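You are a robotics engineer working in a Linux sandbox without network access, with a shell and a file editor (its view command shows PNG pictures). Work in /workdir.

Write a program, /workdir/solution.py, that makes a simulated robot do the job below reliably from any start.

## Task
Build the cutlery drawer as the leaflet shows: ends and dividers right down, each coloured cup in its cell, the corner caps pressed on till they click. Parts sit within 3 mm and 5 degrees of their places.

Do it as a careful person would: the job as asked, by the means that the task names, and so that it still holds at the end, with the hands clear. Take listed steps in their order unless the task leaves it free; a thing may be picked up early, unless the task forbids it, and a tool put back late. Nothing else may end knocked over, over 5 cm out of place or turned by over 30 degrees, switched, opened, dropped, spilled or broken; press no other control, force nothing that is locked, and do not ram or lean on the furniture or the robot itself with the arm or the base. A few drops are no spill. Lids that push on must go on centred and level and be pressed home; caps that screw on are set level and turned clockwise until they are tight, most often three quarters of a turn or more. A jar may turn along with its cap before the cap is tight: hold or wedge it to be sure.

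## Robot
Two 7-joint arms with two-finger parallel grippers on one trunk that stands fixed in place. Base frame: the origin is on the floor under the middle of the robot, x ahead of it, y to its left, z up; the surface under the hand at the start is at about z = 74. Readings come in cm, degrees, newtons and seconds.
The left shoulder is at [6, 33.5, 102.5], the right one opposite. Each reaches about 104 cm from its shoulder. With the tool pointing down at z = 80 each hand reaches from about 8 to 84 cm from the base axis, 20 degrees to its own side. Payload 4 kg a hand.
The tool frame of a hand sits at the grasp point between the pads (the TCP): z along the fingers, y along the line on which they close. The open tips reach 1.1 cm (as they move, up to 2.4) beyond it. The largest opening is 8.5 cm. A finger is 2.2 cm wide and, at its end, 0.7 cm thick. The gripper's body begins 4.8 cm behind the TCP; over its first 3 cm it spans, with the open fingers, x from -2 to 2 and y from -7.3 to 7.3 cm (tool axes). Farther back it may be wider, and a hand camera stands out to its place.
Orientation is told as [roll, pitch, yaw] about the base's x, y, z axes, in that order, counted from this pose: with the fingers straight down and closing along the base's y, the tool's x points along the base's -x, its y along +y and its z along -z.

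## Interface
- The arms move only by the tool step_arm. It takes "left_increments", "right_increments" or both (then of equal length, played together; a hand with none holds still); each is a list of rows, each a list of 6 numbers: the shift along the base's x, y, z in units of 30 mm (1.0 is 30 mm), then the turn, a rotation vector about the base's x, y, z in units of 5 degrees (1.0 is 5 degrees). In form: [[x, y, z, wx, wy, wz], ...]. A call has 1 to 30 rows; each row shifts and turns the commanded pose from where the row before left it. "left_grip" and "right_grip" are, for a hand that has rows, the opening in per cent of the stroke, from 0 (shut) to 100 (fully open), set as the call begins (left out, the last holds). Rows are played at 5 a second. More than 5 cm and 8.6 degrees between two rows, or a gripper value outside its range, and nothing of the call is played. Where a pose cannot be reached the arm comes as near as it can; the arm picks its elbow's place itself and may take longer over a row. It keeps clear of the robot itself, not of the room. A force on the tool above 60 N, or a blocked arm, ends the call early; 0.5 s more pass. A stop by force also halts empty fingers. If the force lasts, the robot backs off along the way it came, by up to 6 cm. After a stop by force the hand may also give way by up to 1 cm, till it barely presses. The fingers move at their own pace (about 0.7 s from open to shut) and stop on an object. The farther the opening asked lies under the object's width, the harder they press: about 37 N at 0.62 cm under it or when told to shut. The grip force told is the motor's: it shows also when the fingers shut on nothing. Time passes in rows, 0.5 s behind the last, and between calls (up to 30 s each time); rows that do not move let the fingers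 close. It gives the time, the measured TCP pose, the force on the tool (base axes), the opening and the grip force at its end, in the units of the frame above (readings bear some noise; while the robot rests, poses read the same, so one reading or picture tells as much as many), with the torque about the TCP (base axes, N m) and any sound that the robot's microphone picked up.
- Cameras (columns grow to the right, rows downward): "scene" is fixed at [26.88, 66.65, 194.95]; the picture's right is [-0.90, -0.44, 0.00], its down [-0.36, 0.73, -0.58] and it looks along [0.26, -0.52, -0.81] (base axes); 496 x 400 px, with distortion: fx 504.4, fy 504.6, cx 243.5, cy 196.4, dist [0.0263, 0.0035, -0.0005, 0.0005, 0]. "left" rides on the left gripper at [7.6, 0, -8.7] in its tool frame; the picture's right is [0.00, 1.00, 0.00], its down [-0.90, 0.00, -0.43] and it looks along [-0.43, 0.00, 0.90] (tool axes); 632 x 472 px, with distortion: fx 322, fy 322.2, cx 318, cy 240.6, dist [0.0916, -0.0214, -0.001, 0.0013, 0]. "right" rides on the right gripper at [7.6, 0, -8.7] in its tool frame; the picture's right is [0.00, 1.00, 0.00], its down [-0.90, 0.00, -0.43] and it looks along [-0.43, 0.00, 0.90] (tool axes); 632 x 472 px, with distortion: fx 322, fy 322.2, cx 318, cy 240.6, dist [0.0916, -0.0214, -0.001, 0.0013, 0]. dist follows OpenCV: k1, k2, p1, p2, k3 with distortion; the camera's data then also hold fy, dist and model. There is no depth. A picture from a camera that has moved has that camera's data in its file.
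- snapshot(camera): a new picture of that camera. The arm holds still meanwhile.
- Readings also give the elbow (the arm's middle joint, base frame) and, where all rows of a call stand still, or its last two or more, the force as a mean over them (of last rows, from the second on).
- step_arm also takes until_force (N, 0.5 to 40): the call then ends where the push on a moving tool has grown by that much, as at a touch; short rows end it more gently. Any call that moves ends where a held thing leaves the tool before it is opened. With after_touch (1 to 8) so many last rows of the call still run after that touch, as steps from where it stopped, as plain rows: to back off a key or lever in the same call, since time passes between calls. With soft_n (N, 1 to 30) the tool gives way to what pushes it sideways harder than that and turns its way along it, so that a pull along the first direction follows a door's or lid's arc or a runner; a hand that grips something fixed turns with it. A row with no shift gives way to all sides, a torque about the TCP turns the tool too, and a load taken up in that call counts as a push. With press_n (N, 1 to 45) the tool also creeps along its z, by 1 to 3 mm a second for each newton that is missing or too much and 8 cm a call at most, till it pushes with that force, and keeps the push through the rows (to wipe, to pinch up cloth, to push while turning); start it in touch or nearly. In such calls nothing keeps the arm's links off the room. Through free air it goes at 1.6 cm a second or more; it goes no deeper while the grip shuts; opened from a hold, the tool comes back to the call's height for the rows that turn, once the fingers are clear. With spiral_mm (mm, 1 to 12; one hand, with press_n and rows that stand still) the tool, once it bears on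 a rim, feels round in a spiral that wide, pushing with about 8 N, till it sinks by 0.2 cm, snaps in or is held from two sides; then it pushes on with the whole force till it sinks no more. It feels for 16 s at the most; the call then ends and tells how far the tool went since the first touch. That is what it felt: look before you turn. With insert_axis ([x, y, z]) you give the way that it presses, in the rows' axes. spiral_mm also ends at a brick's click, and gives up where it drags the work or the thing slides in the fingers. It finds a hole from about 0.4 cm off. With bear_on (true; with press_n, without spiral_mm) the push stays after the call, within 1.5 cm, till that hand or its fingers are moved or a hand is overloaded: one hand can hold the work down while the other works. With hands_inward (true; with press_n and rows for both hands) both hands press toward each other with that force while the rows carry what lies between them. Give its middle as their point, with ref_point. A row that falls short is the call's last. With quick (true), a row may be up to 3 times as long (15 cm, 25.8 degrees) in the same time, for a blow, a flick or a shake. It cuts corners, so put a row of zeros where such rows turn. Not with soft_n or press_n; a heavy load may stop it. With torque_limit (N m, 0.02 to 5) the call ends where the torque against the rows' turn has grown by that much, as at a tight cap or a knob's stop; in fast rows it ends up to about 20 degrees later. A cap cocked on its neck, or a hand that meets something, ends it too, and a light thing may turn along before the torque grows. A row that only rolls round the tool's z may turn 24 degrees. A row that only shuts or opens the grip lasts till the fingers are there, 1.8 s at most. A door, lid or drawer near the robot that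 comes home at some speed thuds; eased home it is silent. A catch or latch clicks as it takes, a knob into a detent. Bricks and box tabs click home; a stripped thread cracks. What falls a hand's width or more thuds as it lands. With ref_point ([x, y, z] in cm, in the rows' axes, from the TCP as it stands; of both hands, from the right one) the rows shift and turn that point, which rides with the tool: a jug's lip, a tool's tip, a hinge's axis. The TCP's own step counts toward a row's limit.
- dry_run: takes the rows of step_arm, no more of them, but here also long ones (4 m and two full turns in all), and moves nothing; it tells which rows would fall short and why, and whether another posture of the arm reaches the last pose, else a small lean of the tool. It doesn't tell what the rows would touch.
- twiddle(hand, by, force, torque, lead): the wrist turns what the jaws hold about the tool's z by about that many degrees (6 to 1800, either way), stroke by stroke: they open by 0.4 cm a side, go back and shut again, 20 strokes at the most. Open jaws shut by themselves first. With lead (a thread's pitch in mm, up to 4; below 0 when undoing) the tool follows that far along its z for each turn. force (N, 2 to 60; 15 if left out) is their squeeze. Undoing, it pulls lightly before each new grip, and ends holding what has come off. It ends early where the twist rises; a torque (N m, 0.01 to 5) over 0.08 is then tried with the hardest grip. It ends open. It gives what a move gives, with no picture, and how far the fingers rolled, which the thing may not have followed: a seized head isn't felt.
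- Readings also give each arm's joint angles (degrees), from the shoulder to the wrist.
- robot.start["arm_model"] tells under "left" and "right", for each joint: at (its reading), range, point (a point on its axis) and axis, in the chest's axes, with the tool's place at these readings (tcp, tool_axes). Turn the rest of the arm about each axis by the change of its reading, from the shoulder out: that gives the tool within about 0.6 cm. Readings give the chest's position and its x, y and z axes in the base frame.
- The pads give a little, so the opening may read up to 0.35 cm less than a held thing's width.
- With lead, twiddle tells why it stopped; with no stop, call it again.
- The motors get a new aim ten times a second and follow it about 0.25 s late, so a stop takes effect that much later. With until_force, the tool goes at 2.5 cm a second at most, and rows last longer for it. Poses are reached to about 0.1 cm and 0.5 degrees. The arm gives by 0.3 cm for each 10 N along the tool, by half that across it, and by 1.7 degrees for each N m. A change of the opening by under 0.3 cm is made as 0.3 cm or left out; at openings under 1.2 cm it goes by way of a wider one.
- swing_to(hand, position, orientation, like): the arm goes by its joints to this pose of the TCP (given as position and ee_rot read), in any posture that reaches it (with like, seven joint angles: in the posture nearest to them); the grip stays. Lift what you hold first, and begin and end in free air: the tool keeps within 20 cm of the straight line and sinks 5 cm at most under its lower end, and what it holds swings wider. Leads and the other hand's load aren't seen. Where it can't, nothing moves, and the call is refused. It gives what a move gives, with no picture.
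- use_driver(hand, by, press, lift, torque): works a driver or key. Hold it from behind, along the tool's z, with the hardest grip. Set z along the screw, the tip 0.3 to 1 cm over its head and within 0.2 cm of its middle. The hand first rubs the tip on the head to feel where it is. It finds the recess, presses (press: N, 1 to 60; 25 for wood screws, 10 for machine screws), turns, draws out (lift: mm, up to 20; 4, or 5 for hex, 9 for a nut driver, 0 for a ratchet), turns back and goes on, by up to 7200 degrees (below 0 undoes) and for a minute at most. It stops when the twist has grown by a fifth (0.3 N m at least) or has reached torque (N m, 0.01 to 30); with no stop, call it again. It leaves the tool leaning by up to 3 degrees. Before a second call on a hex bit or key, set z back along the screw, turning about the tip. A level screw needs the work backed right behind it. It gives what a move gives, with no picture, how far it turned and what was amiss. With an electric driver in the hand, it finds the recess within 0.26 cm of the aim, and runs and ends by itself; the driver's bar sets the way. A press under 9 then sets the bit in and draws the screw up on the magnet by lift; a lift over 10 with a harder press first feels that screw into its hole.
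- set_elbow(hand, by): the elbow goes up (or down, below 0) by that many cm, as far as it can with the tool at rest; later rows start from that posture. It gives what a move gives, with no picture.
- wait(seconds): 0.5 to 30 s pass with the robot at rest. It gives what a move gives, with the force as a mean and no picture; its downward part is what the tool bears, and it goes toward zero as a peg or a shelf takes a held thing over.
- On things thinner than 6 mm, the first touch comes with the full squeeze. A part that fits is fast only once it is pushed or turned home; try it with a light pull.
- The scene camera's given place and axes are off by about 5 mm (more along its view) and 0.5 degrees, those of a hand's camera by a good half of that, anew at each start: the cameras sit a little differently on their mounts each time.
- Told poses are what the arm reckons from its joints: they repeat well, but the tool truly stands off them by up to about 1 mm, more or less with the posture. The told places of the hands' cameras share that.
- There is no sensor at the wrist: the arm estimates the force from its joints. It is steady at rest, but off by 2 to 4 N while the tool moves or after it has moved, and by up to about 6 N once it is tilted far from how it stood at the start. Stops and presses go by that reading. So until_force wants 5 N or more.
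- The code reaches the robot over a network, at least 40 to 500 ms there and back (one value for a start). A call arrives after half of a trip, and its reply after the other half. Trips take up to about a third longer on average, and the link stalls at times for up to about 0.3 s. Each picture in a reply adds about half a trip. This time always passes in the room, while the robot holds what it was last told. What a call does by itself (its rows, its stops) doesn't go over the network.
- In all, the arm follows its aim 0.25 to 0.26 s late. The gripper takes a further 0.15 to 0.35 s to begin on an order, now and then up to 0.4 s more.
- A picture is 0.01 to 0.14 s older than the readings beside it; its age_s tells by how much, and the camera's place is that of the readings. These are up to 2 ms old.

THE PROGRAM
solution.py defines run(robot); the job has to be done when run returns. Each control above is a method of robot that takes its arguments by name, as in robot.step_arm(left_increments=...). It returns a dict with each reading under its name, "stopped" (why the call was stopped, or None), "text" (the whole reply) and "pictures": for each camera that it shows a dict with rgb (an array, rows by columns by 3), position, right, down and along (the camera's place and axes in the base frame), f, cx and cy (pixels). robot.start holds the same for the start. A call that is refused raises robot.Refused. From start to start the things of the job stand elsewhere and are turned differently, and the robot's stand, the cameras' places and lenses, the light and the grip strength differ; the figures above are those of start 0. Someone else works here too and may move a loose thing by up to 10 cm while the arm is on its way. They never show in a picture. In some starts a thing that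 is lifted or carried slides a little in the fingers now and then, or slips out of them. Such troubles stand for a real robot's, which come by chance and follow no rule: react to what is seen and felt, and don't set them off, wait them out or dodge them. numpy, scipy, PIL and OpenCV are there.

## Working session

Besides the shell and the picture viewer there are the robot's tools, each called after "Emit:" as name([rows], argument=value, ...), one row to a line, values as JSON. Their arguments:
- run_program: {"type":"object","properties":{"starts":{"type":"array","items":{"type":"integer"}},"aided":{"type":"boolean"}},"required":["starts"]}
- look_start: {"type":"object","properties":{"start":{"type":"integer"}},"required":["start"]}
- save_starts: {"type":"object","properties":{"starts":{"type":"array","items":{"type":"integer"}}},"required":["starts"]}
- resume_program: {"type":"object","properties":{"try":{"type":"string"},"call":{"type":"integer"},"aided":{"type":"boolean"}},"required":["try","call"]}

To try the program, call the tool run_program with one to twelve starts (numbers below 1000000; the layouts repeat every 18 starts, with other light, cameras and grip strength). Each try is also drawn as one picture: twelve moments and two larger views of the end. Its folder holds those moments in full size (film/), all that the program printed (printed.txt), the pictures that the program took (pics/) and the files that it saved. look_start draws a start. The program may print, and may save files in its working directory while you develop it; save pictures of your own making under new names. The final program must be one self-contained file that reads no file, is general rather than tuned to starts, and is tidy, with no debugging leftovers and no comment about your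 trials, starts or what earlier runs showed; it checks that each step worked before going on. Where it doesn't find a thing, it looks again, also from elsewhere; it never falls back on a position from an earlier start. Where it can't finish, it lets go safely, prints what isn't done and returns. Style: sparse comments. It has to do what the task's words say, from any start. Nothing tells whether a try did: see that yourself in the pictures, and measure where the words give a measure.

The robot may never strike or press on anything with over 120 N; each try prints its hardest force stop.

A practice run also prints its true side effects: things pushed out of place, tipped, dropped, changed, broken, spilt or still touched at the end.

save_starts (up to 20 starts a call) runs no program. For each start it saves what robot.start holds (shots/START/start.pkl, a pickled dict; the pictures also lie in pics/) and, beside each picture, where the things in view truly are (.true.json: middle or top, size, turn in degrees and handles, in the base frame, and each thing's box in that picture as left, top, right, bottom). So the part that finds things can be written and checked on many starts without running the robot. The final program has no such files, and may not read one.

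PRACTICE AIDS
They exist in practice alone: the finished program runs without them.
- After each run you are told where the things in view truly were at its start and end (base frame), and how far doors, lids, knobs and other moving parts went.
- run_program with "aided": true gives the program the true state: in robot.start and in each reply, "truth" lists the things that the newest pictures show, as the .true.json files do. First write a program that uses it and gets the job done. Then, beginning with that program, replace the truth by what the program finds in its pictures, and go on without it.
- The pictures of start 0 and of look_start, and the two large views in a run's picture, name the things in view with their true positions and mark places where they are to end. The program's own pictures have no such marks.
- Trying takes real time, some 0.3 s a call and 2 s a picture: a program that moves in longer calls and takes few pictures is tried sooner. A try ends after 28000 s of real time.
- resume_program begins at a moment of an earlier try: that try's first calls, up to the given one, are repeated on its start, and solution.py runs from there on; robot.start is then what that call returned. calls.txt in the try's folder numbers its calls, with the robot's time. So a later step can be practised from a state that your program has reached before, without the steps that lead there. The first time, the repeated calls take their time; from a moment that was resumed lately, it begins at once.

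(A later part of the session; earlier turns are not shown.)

```bash
cd /workdir; sed -n 255,400p runs/052_start100/log.txt | cut -c1-220; cat runs/052_start100/printed.txt | tail -20
```

```text
   cap at (np.float64(0.5602855801937778), np.float64(0.5602855801937778), np.float64(0.060120642780402106))
   seen 170 shell [67.63 -1.84 74.01] 84.94 0.86
   in hand 0.84 [ 0.02 -0.    0.01  0.14  0.07 -0.  ] [-0.07  0.1  -0.03 -0.1   0.04  0.01] [67.64 -1.84 74.02]
   at 0.54 0.54 0.05 [-0.05 -0.01 -0.54  0.06 -0.45  0.19]
   seen 172 shell [67.63 -1.84 73.99] 84.91 0.86
   in hand 0.83 [-0.01  0.01 -0.01 -0.23  0.09 -0.  ] [-0.07  0.11 -0.06 -0.08  0.02 -0.04] [67.64 -1.85 73.99]
   at 1.35 1.35 0.11 [ 0.09 -0.07 -1.35  0.02  0.07 -0.37]
    left 1026.7 stopped in row 10 (left hand): force  [1.  0.6 1.3] 2.03
   cap at (np.float64(0.4027495281122526), np.float64(0.4027495281122526), np.float64(0.026117157018411163))
   seen 174 shell [67.64 -1.85 74.02] 84.85 0.88
   in hand 0.82 [ 0.   -0.01 -0.    0.05 -0.2   0.  ] [-0.03  0.11 -0.03 -0.09  0.03 -0.03] [67.64 -1.85 74.02]
   at 0.35 0.35 0.06 [ 0.04 -0.05 -0.35 -0.04  0.29  0.1 ]
   seen 176 shell [67.63 -1.83 73.98] 84.92 0.86
   in hand 0.87 [-0.   -0.    0.02  0.03  0.27 -0.  ] [-0.08  0.11 -0.06 -0.08  0.03 -0.02] [67.64 -1.83 73.98]
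   at 1.36 1.36 0.12 [-0.07 -0.09 -1.36 -0.08  0.02  0.18]
    left 1038.9 stopped in row 10 (left hand): force  [ 1.3 -2.3  2.4] 2.03
   cap at (np.float64(0.3907991655592582), np.float64(0.3907991655592582), np.float64(0.1617023409581627))
   seen 178 shell [67.61 -1.86 74.  ] 84.93 0.88
   in hand 0.83 [-0.   -0.01 -0.05  0.22 -0.49 -0.  ] [-0.09  0.09 -0.05 -0.1   0.05 -0.01] [67.61 -1.86 73.99]
   at 0.3 0.3 0.1 [-0.07  0.07 -0.3  -0.3   0.55  0.2 ]
   seen 180 shell [67.63 -1.86 73.96] 85.09 0.86
   in hand 0.86 [-0.01  0.01  0.01 -0.24  0.41  0.  ] [-0.13  0.02 -0.06 -0.02  0.06  0.03] [67.62 -1.87 73.93]
   at 1.36 1.36 0.14 [-0.04 -0.13 -1.36  0.44 -0.45  0.31]
   seen 182 shell [67.61 -1.88 73.93] 85.11 0.87
   in hand 0.86 [-0.01 -0.   -0.01 -0.05  0.07 -0.  ] [-0.12  0.   -0.07 -0.03  0.07  0.03] [67.61 -1.88 73.92]
   at 1.39 1.39 0.04 [ 0.01  0.03 -1.39  0.19  0.13 -0.19]
    left 1056.0 stopped in row 9 (left hand): force  [ 1.1 -1.2  0.9] 2.03
   cap at (np.float64(0.45251532218881607), np.float64(0.45251532218881607), np.float64(0.045378501079023054))
   seen 184 shell [67.6  -1.87 73.94] 85.14 0.87
   in hand 0.84 [ 0.01 -0.   -0.01  0.17 -0.44 -0.  ] [-0.12  0.   -0.06 -0.01  0.07  0.05] [67.59 -1.86 73.93]
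   at 0.36 0.36 0.03 [ 0.03  0.   -0.36  0.1   0.56 -0.14]
   seen 186 shell [67.63 -1.84 73.96] 85.15 0.87
   in hand 0.88 [-0.01 -0.   -0.   -0.02  0.4   0.  ] [-0.13  0.06 -0.08 -0.11  0.06  0.07] [67.63 -1.85 73.94]
   at 1.39 1.39 0.08 [ 0.06 -0.06 -1.39 -0.46 -0.6   0.23]
    left 1068.3 stopped in row 9 (left hand): force  [ 1.1 -0.4  0. ] 2.03
   cap at (np.float64(0.6045788806674324), np.float64(0.6045788806674324), np.float64(0.10986807443229207))
   seen 188 shell [67.62 -1.82 73.99] 84.98 0.87
   in hand 0.84 [ 0.03  0.01  0.04 -0.01 -0.07  0.  ] [-0.09  0.11 -0.04 -0.08  0.04 -0.  ] [67.63 -1.83 73.99]
   at 0.54 0.54 0.06 [ 0.02  0.05 -0.54 -0.11  0.32 -0.47]
   seen 190 shell [67.65 -1.84 74.  ] 84.97 0.86
   in hand 0.86 [-0.    0.    0.01 -0.12  0.12  0.  ] [-0.07  0.1  -0.05 -0.1   0.02 -0.  ] [67.65 -1.84 74.01]
   at 1.37 1.37 0.12 [ 0.06 -0.1  -1.37 -0.15 -0.34  0.36]
    left 1080.2 stopped in row 9 (left hand): force  [ 1.7 -1.3  0.7] 2.03
   cap at (np.float64(0.5943544849714186), np.float64(0.5943544849714186), np.float64(0.11311364634423393))
   seen 192 shell [67.62 -1.87 73.99] 84.91 0.88
   in hand 0.87 [ 0.    0.   -0.01 -0.   -0.12  0.  ] [-0.06  0.09 -0.06 -0.1   0.03 -0.03] [67.63 -1.87 73.99]
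   at 0.56 0.56 0.06 [ 0.04  0.04 -0.56  0.01  0.27 -0.22]
   seen 194 shell [67.66 -1.86 74.  ] 85.05 0.87
   in hand 0.87 [-0.01 -0.01 -0.01 -0.   -0.06  0.  ] [-0.11  0.05 -0.05 -0.11  0.    0.05] [67.66 -1.87 74.  ]
   at 1.35 1.35 0.08 [-0.06 -0.06 -1.35  0.02  0.31  0.49]
    left 1092.3 stopped in row 8 (left hand): force  [ 0.9 -0.8  1.5] 2.03
   cap at (np.float64(0.579775880232873), np.float64(0.579775880232873), np.float64(0.062299161570729046))
   seen 196 shell [67.62 -1.85 73.98] 85.01 0.86
   in hand 0.84 [-0.   -0.01 -0.02  0.17 -0.4  -0.  ] [-0.11  0.04 -0.05 -0.    0.07  0.  ] [67.6  -1.85 73.94]
   at 0.52 0.52 0.03 [-0.02 -0.02 -0.52  0.33  0.18 -0.09]
   seen 198 shell [67.66 -1.83 73.98] 85.04 0.86
   in hand 0.85 [-0.01 -0.    0.01 -0.14  0.53  0.  ] [-0.12  0.07 -0.07 -0.07  0.03  0.03] [67.64 -1.84 73.95]
   at 1.34 1.34 0.1 [ 0.07 -0.08 -1.34 -0.16 -0.27 -0.03]
    left 1104.5 stopped in row 9 (left hand): force  [-0.5 -0.4  2.1] 2.03
   cap at (np.float64(0.5918061619681652), np.float64(0.5918061619681652), np.float64(0.13648837051076515))
   seen 200 shell [67.65 -1.85 74.01] 85.0 0.86
   in hand 0.8 [ 0.03  0.01  0.03  0.16 -0.32 -0.  ] [-0.07  0.08 -0.04 -0.12  0.02  0.03] [67.65 -1.85 74.02]
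   at 0.53 0.53 0.09 [-0.01  0.09 -0.53 -0.39  0.08 -0.09]
   seen 202 shell [67.62 -1.84 74.01] 84.93 0.86
   in hand 0.82 [-0.01  0.   -0.   -0.09  0.05 -0.  ] [-0.1   0.09 -0.03 -0.08  0.02 -0.01] [67.62 -1.84 74.02]
   at 1.33 1.33 0.1 [ 0.07 -0.07 -1.33 -0.22 -0.03  0.29]
    left 1116.2 stopped in row 9 (left hand): force  [0.4 0.  2.2] 2.03
   cap at (np.float64(0.33494479897031226), np.float64(0.33494479897031226), np.float64(0.08690694893496524))
   seen 204 shell [67.62 -1.84 74.  ] 84.96 0.87
   in hand 0.85 [-0.   -0.   -0.02 -0.05 -0.1  -0.  ] [-0.08  0.1  -0.05 -0.12  0.04  0.03] [67.63 -1.84 74.  ]
   at 0.3 0.3 0.02 [ 0.01  0.02 -0.3   0.24 -0.07 -0.13]
   seen 206 shell [67.64 -1.83 73.99] 84.94 0.85
   in hand 0.88 [ 0.   -0.    0.03 -0.07  0.58  0.  ] [-0.08  0.11 -0.04 -0.08  0.03 -0.02] [67.64 -1.84 73.99]
   at 1.38 1.38 0.1 [ 0.06 -0.08 -1.38  0.16 -0.34  0.08]
    left 1127.8 stopped in row 10 (left hand): force  [ 0.8 -0.6  1.8] 2.03
   cap at (np.float64(0.41967022969694767), np.float64(0.41967022969694767), np.float64(0.05761612896499815))
   seen 208 shell [67.62 -1.86 73.98] 84.89 0.88
   in hand 0.83 [ 0.   -0.   -0.02  0.23 -0.53 -0.  ] [-0.07  0.09 -0.06 -0.09  0.04 -0.03] [67.63 -1.86 73.98]
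   at 0.36 0.36 0.0 [ 0.   -0.   -0.36 -0.39  0.85  0.05]
!! the corner cap does not go in
== 12 a corner cap clock 1133.4 cpu 370
 plan a corner cap 0.0 left seat 2.1 [59.22 17.57 81.55]
   seen 210 shell [67.66 -1.87 74.03] 85.09 0.9
   in hand 0.8 [ 0.    0.03 -0.03 -0.48 -0.23  0.  ] [-0.05  0.02  0.    0.02 -0.01  0.07] [67.67 -1.88 74.03]
   at 2.73 2.73 0.19 [-0.03 -0.19 -2.73  0.48  0.46  0.2 ]
   seen 212 shell [67.65 -1.85 74.02] 84.99 0.9
   in hand 0.82 [-0.   -0.01  0.    0.   -0.01 -0.  ] [-0.05  0.05  0.    0.01 -0.01  0.03] [67.67 -1.87 74.03]
   at 1.42 1.42 0.06 [ 0.03  0.05 -1.42  0.32 -0.01  0.16]
    left 1158.5 stopped in row 15 (left hand): force  [-1.1 -0.1  1.1] 2.03
   cap at (np.float64(-0.045387986854265705), np.float64(-0.045387986854265705), np.float64(0.03204382718472669))
   seen 214 shell [67.71 -1.87 74.  ] 84.99 0.91
   inspect corner cap 0.87 0.02 0.0 [ 0.    0.    0.02 -0.12  0.16 -0.02]
   seen 215 shell [67.68 -1.83 73.98] 85.01 0.94
    left 1176.0 stopped in row 10 (left hand): force  [1.3 0.9 1.5] 0.0
   touched [-0.01  0.    0.01] [1.3 0.9 1.5]
   pressed 24 [ 0.02 -0.04 -0.05] [-4.9  3.1 23.3]
    left 1180.5 None snap [-9.2  4.5 30.3] 0.0
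   pressed 31 [ 0.01 -0.03 -0.15] [-9.2  4.5 30.3]
   seen 217 shell [67.7  -1.9  73.98] 85.06 0.89
   inspect corner cap 0.83 0.07 0.01 [-0.01 -0.    0.07 -0.51  0.63 -0.01]
== 13 a corner cap clock 1194.0 cpu 387
 plan a corner cap 0.56 left seat 2.1 [79.35 15.75 81.63]
   seen 218 corner cap [46.78 16.24 74.  ] 80.12 0.92
   seen 219 corner cap [46.78 16.21 74.01] 80.38 0.91
   round [-0.06  0.09 -0.01 -0.   -0.   -0.22]
   gripped 2.09 2.1
   seen 221 shell [67.64 -1.84 73.98] 85.09 0.93
   in hand 0.79 [-0.   -0.    0.01  0.03  0.14  0.  ] [-0.03  0.1  -0.01 -0.02  0.02  0.02] [67.64 -1.84 73.98]
   at 2.73 2.73 0.07 [-0.07 -0.01 -2.73  0.25  0.08  0.3 ]
   seen 223 shell [67.63 -1.83 73.97] 85.09 0.93
   in hand 0.79 [-0.    0.   -0.01 -0.02 -0.04 -0.  ] [-0.04  0.1  -0.02 -0.02  0.02  0.02] [67.63 -1.83 73.97]
   at 1.42 1.42 0.07 [-0.07 -0.02 -1.42  0.11 -0.34 -0.2 ]
    left 1251.3 stopped in row 15 (left hand): force  [0.9 0.4 1.5] 2.09
   cap at (np.float64(0.05984238683878118), np.float64(0.05984238683878118), np.float64(0.12404643174359195))
   seen 225 shell [67.67 -1.88 73.98] 85.07 0.94
   inspect corner cap 0.92 0.02 0.0 [ 0.   -0.    0.02  0.   -0.12 -0.  ]
   seen 226 shell [67.64 -1.86 73.98] 84.94 0.87
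    left 1270.2 stopped in row 10 (left hand): force  [-0.3  0.8  2.2] 0.0
   touched [ 0.06 -0.06 -0.08] [-0.3  0.8  2.2]
   pressed 15 [ 0.05 -0.06 -0.14] [-7.   1.9 15.1]
   slant [ 0.45 -0.2 ]
    left 1278.8 stopped in row 12 (left hand): force  [ 0.6 -1.5  1.9] 0.0
   touched [-0.   -0.04 -0.09] [ 0.6 -1.5  1.9]
    left 1281.0 None snap [-10.7   2.   23.3] 0.0
   pressed 24 [ 0.02 -0.04 -0.25] [-10.7   2.   23.3]
   seen 228 shell [67.69 -1.9  74.01] 85.0 0.88
   inspect corner cap 0.79 0.08 0.02 [-0.01 -0.02  0.08 -0.01 -0.1  -0.  ]
== 14 a corner cap clock 1299.5 cpu 404
 plan a corner cap 0.0 right seat 2.1 [ 56.   -19.54  81.63]
   seen 229 corner cap [ 53.53 -29.47  74.  ] -150.09 0.91
   seen 230 corner cap [ 53.52 -29.49  74.  ] -150.15 0.83
   round [ 0.05 -0.01 -0.03  0.27 -0.08  0.05]
   gripped 2.09 2.1
   seen 232 shell [67.66 -1.92 74.  ] 85.09 0.97
   in hand 0.86 [ 0.   -0.   -0.1   0.46  0.07 -0.  ] [-0.01 -0.09  0.08 -0.05 -0.05  0.08] [67.66 -1.92 74.  ]
   at 2.66 2.66 0.05 [-0.05  0.   -2.66 -0.55 -0.1   0.24]
   seen 234 shell [67.67 -1.89 74.  ] 85.04 0.97
   in hand 0.86 [ 0.    0.03  0.07 -0.29 -0.22 -0.  ] [ 0.01 -0.06  0.09 -0.03 -0.04  0.06] [67.67 -1.89 74.  ]
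   at 1.49 1.49 0.06 [ 0.03 -0.05 -1.49  0.36  0.42 -0.29]
    right 1352.8 stopped in row 13 (right hand): force  [-2.7 -0.9  1.5] 2.09
   cap at (np.float64(0.05595534509198785), np.float64(0.05595534509198785), np.float64(0.06958163327963593))
   seen 236 shell [67.67 -1.87 73.95] 85.03 0.96
   inspect corner cap 0.69 -0.01 0.01 [ 0.01 -0.01 -0.01  0.06 -0.47  0.  ]
   seen 237 shell [67.72 -1.91 73.95] 85.07 0.95
    right 1372.9 stopped in row 10 (right hand): force  [-3.8 -0.6  2.1] 0.0
   touched [0.05 0.08 0.09] [-3.8 -0.6  2.1]
Trying again with the teal cup: the teal cup slipped out.
Trying again with the teal cup: the teal cup has slid too far in the fingers.
Trying again with a corner cap: the corner cap does not go in.
```

View /workdir/runs/052_start100/film.png

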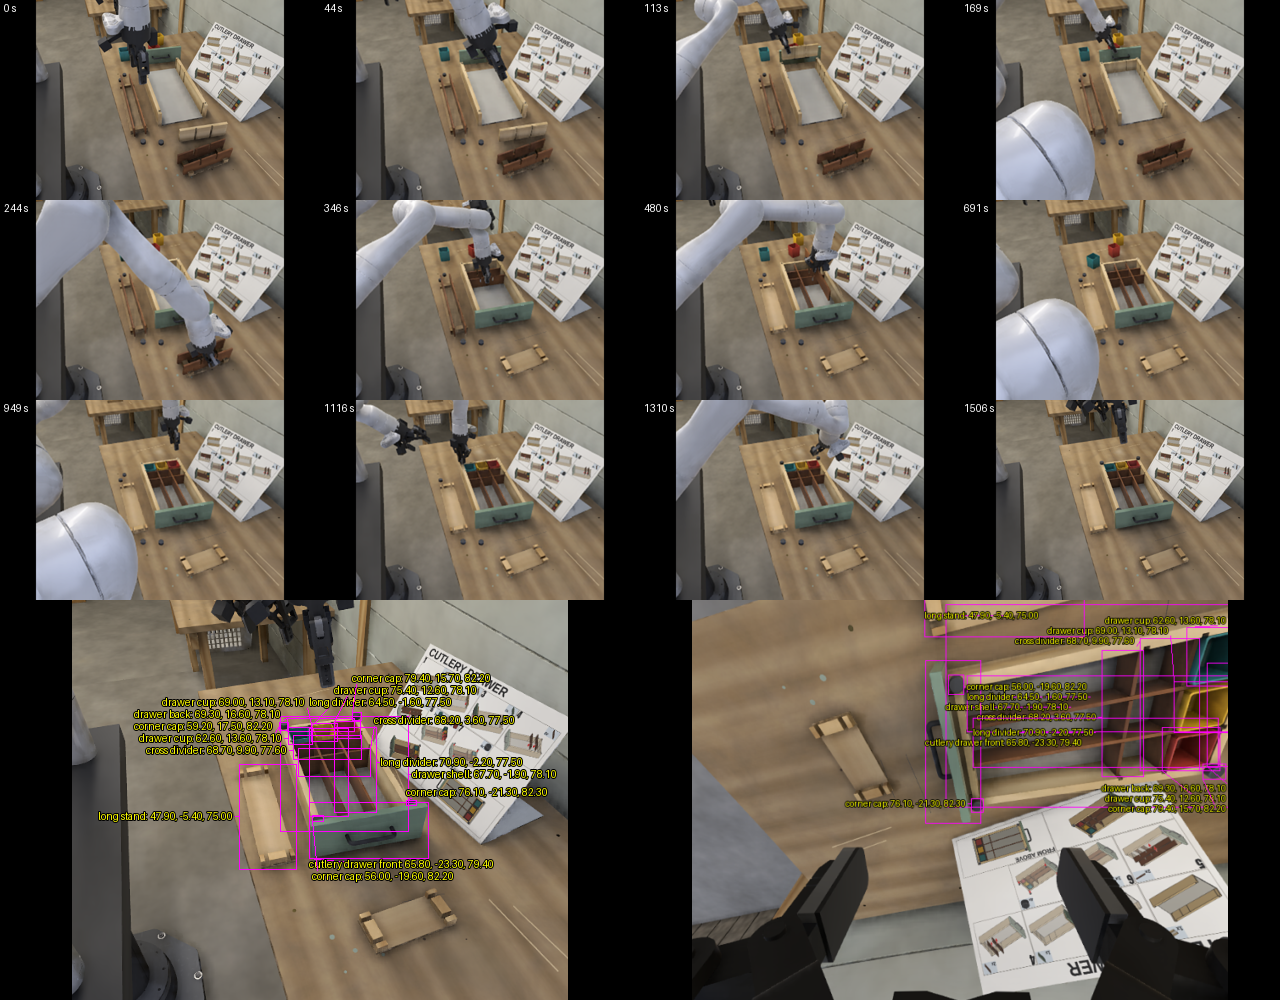

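```bash
cd /workdir; sed -n '400,460p' runs/052_start100/log.txt | cut -c1-220; sed -n '225,256p' runs/052_start100/log.txt | cut -c1-220; tail -60 runs/052_start100/calls.txt | cut -c1-200
```

```text
   touched [0.05 0.08 0.09] [-3.8 -0.6  2.1]
   pressed 24 [0.09 0.11 0.01] [-10.4  -0.9  25.1]
    right 1377.4 None snap [-11.9  -0.5  30.6] 0.0
   pressed 31 [ 0.06  0.08 -0.09] [-11.9  -0.5  30.6]
   seen 239 shell [67.74 -1.91 73.98] 85.04 0.93
   inspect corner cap 0.78 0.11 0.02 [-0.02  0.01  0.11  0.21  0.29 -0.  ]
== 15 a corner cap clock 1388.1 cpu 421
 plan a corner cap 1.23 right seat 2.1 [ 76.18 -21.32  81.72]
   seen 240 corner cap [ 46.96 -26.86  74.  ] 179.87 0.95
   seen 241 corner cap [ 46.95 -26.88  74.  ] 179.66 0.86
   round [-0.02 -0.02  0.03 -0.   -0.1   0.26]
   gripped 2.03 2.1
   seen 243 shell [67.72 -1.88 74.05] 85.01 0.97
   in hand 0.78 [ 0.03  0.06 -0.05 -0.75 -0.03 -0.  ] [ 0.11 -0.13  0.15  0.14 -0.03 -0.01] [67.72 -1.88 74.07]
   at 2.61 2.61 0.15 [ 0.05 -0.14 -2.61  0.76  0.27 -0.24]
   seen 245 shell [67.7  -1.87 74.06] 85.01 0.96
   in hand 0.73 [-0.03 -0.09  0.06  0.18 -0.26 -0.  ] [ 0.09 -0.13  0.16  0.16 -0.02 -0.  ] [67.7  -1.86 74.08]
   at 1.27 1.27 0.11 [ 0.01  0.11 -1.27  0.04  0.05  0.27]
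    right 1440.5 stopped in row 14 (right hand): force  [-1.8 -0.3  4.3] 2.03
   cap at (np.float64(-0.019796529490392345), np.float64(-0.019796529490392345), np.float64(0.07211597604292065))
   seen 247 shell [67.65 -1.86 73.99] 85.04 0.95
   inspect corner cap 0.72 -0.0 0.01 [ 0.01  0.01 -0.   -0.2  -0.11 -0.  ]
   seen 248 shell [67.69 -1.88 73.96] 85.05 0.94
    right 1458.7 stopped in row 12 (right hand): force  [-2.6  1.4  1.6] 0.0
   touched [0.07 0.01 0.08] [-2.6  1.4  1.6]
   pressed 15 [ 0.08 -0.03  0.01] [-6.2  0.2 14.7]
    right 1462.4 None snap [-2.  -0.2  0.3] 0.0
   slant [0.32 0.1 ]
   seen 250 shell [67.63 -1.89 73.96] 85.12 0.94
   inspect corner cap 0.87 0.12 0.01 [-0.   -0.    0.12 -0.3  -0.54 -0.  ]
   seen 252 shell [67.72 -1.85 73.98] 85.08 0.92
   review the back [108.57   0.94]
   review the front [176.93   0.94]
   review a cross divider [109.28   0.84]
   review a cross divider [145.35   0.94]
   review a long divider [257.12   0.95]
   review a long divider [281.44   0.99]
   review the teal cup [38.08  0.68]
   review the yellow cup [89.24  0.84]
   review the red cup [55.8   0.73]
   review a corner cap [30.84  0.88]
   review a corner cap [36.6   0.76]
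   review a corner cap [19.08  0.74]
   review a corner cap [35.78  0.82]
   inspect red cup 0.84 0.02 0.02 [-0.01 -0.    0.01 -0.11  0.09 -0.18]
== 11 a corner cap clock 937.8 cpu 285
 plan a corner cap 0.0 left seat 2.1 [59.19 17.5  81.57]
   seen 155 corner cap [49.78 20.42 74.01] -129.75 0.91
   seen 156 corner cap [49.75 20.42 74.01] -130.07 0.85
   round [ 0.01  0.05 -0.05 -0.22  0.05 -0.07]
   gripped 2.03 2.1
   seen 158 shell [67.65 -1.86 74.01] 84.96 0.86
   in hand 0.87 [ 0.01  0.01 -0.08 -0.18  0.34  0.  ] [-0.08  0.08 -0.02 -0.08  0.02 -0.01] [67.66 -1.85 74.02]
   at 2.67 2.67 0.08 [-0.01 -0.08 -2.67  0.07 -0.23 -0.31]
   seen 160 shell [67.64 -1.84 74.  ] 84.92 0.86
   in hand 0.86 [-0.01 -0.01 -0.02  0.06  0.   -0.  ] [-0.05  0.11 -0.03 -0.07  0.05 -0.02] [67.64 -1.83 74.01]
   at 1.41 1.41 0.06 [ 0.06  0.   -1.41  0.02 -0.12  0.16]
    left 990.1 stopped in row 10 (left hand): force  [-0.3 -1.8  1.2] 2.03
   cap at (np.float64(0.3779576576708621), np.float64(0.3779576576708621), np.float64(0.12447073135967622))
   seen 162 shell [67.63 -1.85 73.99] 84.9 0.88
   in hand 0.8 [-0.   -0.   -0.02  0.07 -0.35 -0.  ] [-0.07  0.09 -0.06 -0.08  0.02 -0.02] [67.63 -1.85 73.99]
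   at 0.35 0.35 0.06 [-0.01  0.06 -0.35 -0.08  0.16  0.12]
   seen 164 shell [67.63 -1.86 74.  ] 84.85 0.87
   in hand 0.86 [ 0.   -0.    0.    0.08  0.09 -0.  ] [-0.06  0.1  -0.03 -0.06  0.03 -0.06] [67.63 -1.86 74.  ]
   at 1.33 1.33 0.08 [ 0.07 -0.04 -1.33 -0.12  0.1  -0.41]
    left 1002.0 stopped in row 9 (left hand): force  [ 0.  -0.9  1.5] 2.03
   cap at (np.float64(0.3646968335718981), np.float64(0.3646968335718981), np.float64(0.13579753684547416))
   seen 166 shell [67.62 -1.85 74.01] 84.91 0.86
   in hand 0.81 [ 0.01  0.    0.   -0.09 -0.12  0.  ] [-0.06  0.11 -0.04 -0.12  0.04  0.  ] [67.63 -1.84 74.02]
   at 0.32 0.32 0.06 [ 0.01  0.06 -0.32 -0.13  0.23  0.18]
   seen 168 shell [67.64 -1.84 74.01] 84.9 0.87
   in hand 0.88 [-0.02 -0.   -0.01  0.02  0.02  0.  ] [-0.06  0.09 -0.03 -0.06  0.01 -0.04] [67.64 -1.85 74.01]
   at 1.33 1.33 0.13 [ 0.08 -0.09 -1.33 -0.05  0.18  0.11]
    left 1014.0 stopped in row 7 (left hand): force  [0.8 0.7 2.4] 2.03
   cap at (np.float64(0.5602855801937778), np.float64(0.5602855801937778), np.float64(0.060120642780402106))
   seen 170 shell [67.63 -1.84 74.01] 84.94 0.86
624 1378.8 s step_arm
625 1380.7 s step_arm
626 1382.6 s step_arm
627 1383.1 s dry_run
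628 1385.5 s step_arm
629 1386.0 s dry_run
630 1388.1 s step_arm
631 1388.3 s snapshot
632 1388.5 s snapshot
633 1393.2 s dry_run
634 1398.5 s step_arm
635 1398.7 s dry_run
636 1402.3 s step_arm
637 1402.5 s snapshot
638 1407.8 s step_arm
639 1407.9 s snapshot
640 1410.2 s step_arm
641 1412.2 s step_arm
642 1413.8 s step_arm
643 1414.0 s dry_run
644 1420.7 s step_arm
645 1421.8 s step_arm
646 1423.4 s dry_run
647 1428.5 s step_arm
648 1428.6 s snapshot
649 1428.8 s snapshot
650 1433.3 s step_arm
651 1433.5 s snapshot
652 1433.7 s snapshot
653 1440.5 s step_arm
654 1442.0 s step_arm
655 1444.1 s step_arm
656 1444.2 s snapshot
657 1444.5 s snapshot
658 1448.8 s dry_run
659 1451.4 s step_arm
660 1451.6 s snapshot
661 1455.7 s step_arm
662 1458.7 s step_arm
663 1461.0 s step_arm
664 1462.4 s step_arm
665 1464.1 s step_arm
666 1466.1 s step_arm
667 1466.7 s dry_run
668 1469.4 s step_arm
669 1469.8 s dry_run
670 1475.7 s step_arm
671 1475.9 s snapshot
672 1476.1 s snapshot
673 1478.9 s dry_run
674 1484.4 s step_arm
675 1484.6 s dry_run
676 1489.2 s step_arm
677 1489.4 s dry_run
678 1496.1 s step_arm
679 1499.1 s step_arm
680 1499.3 s snapshot
681 1499.6 s dry_run
682 1505.2 s step_arm
683 1505.4 s snapshot
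```

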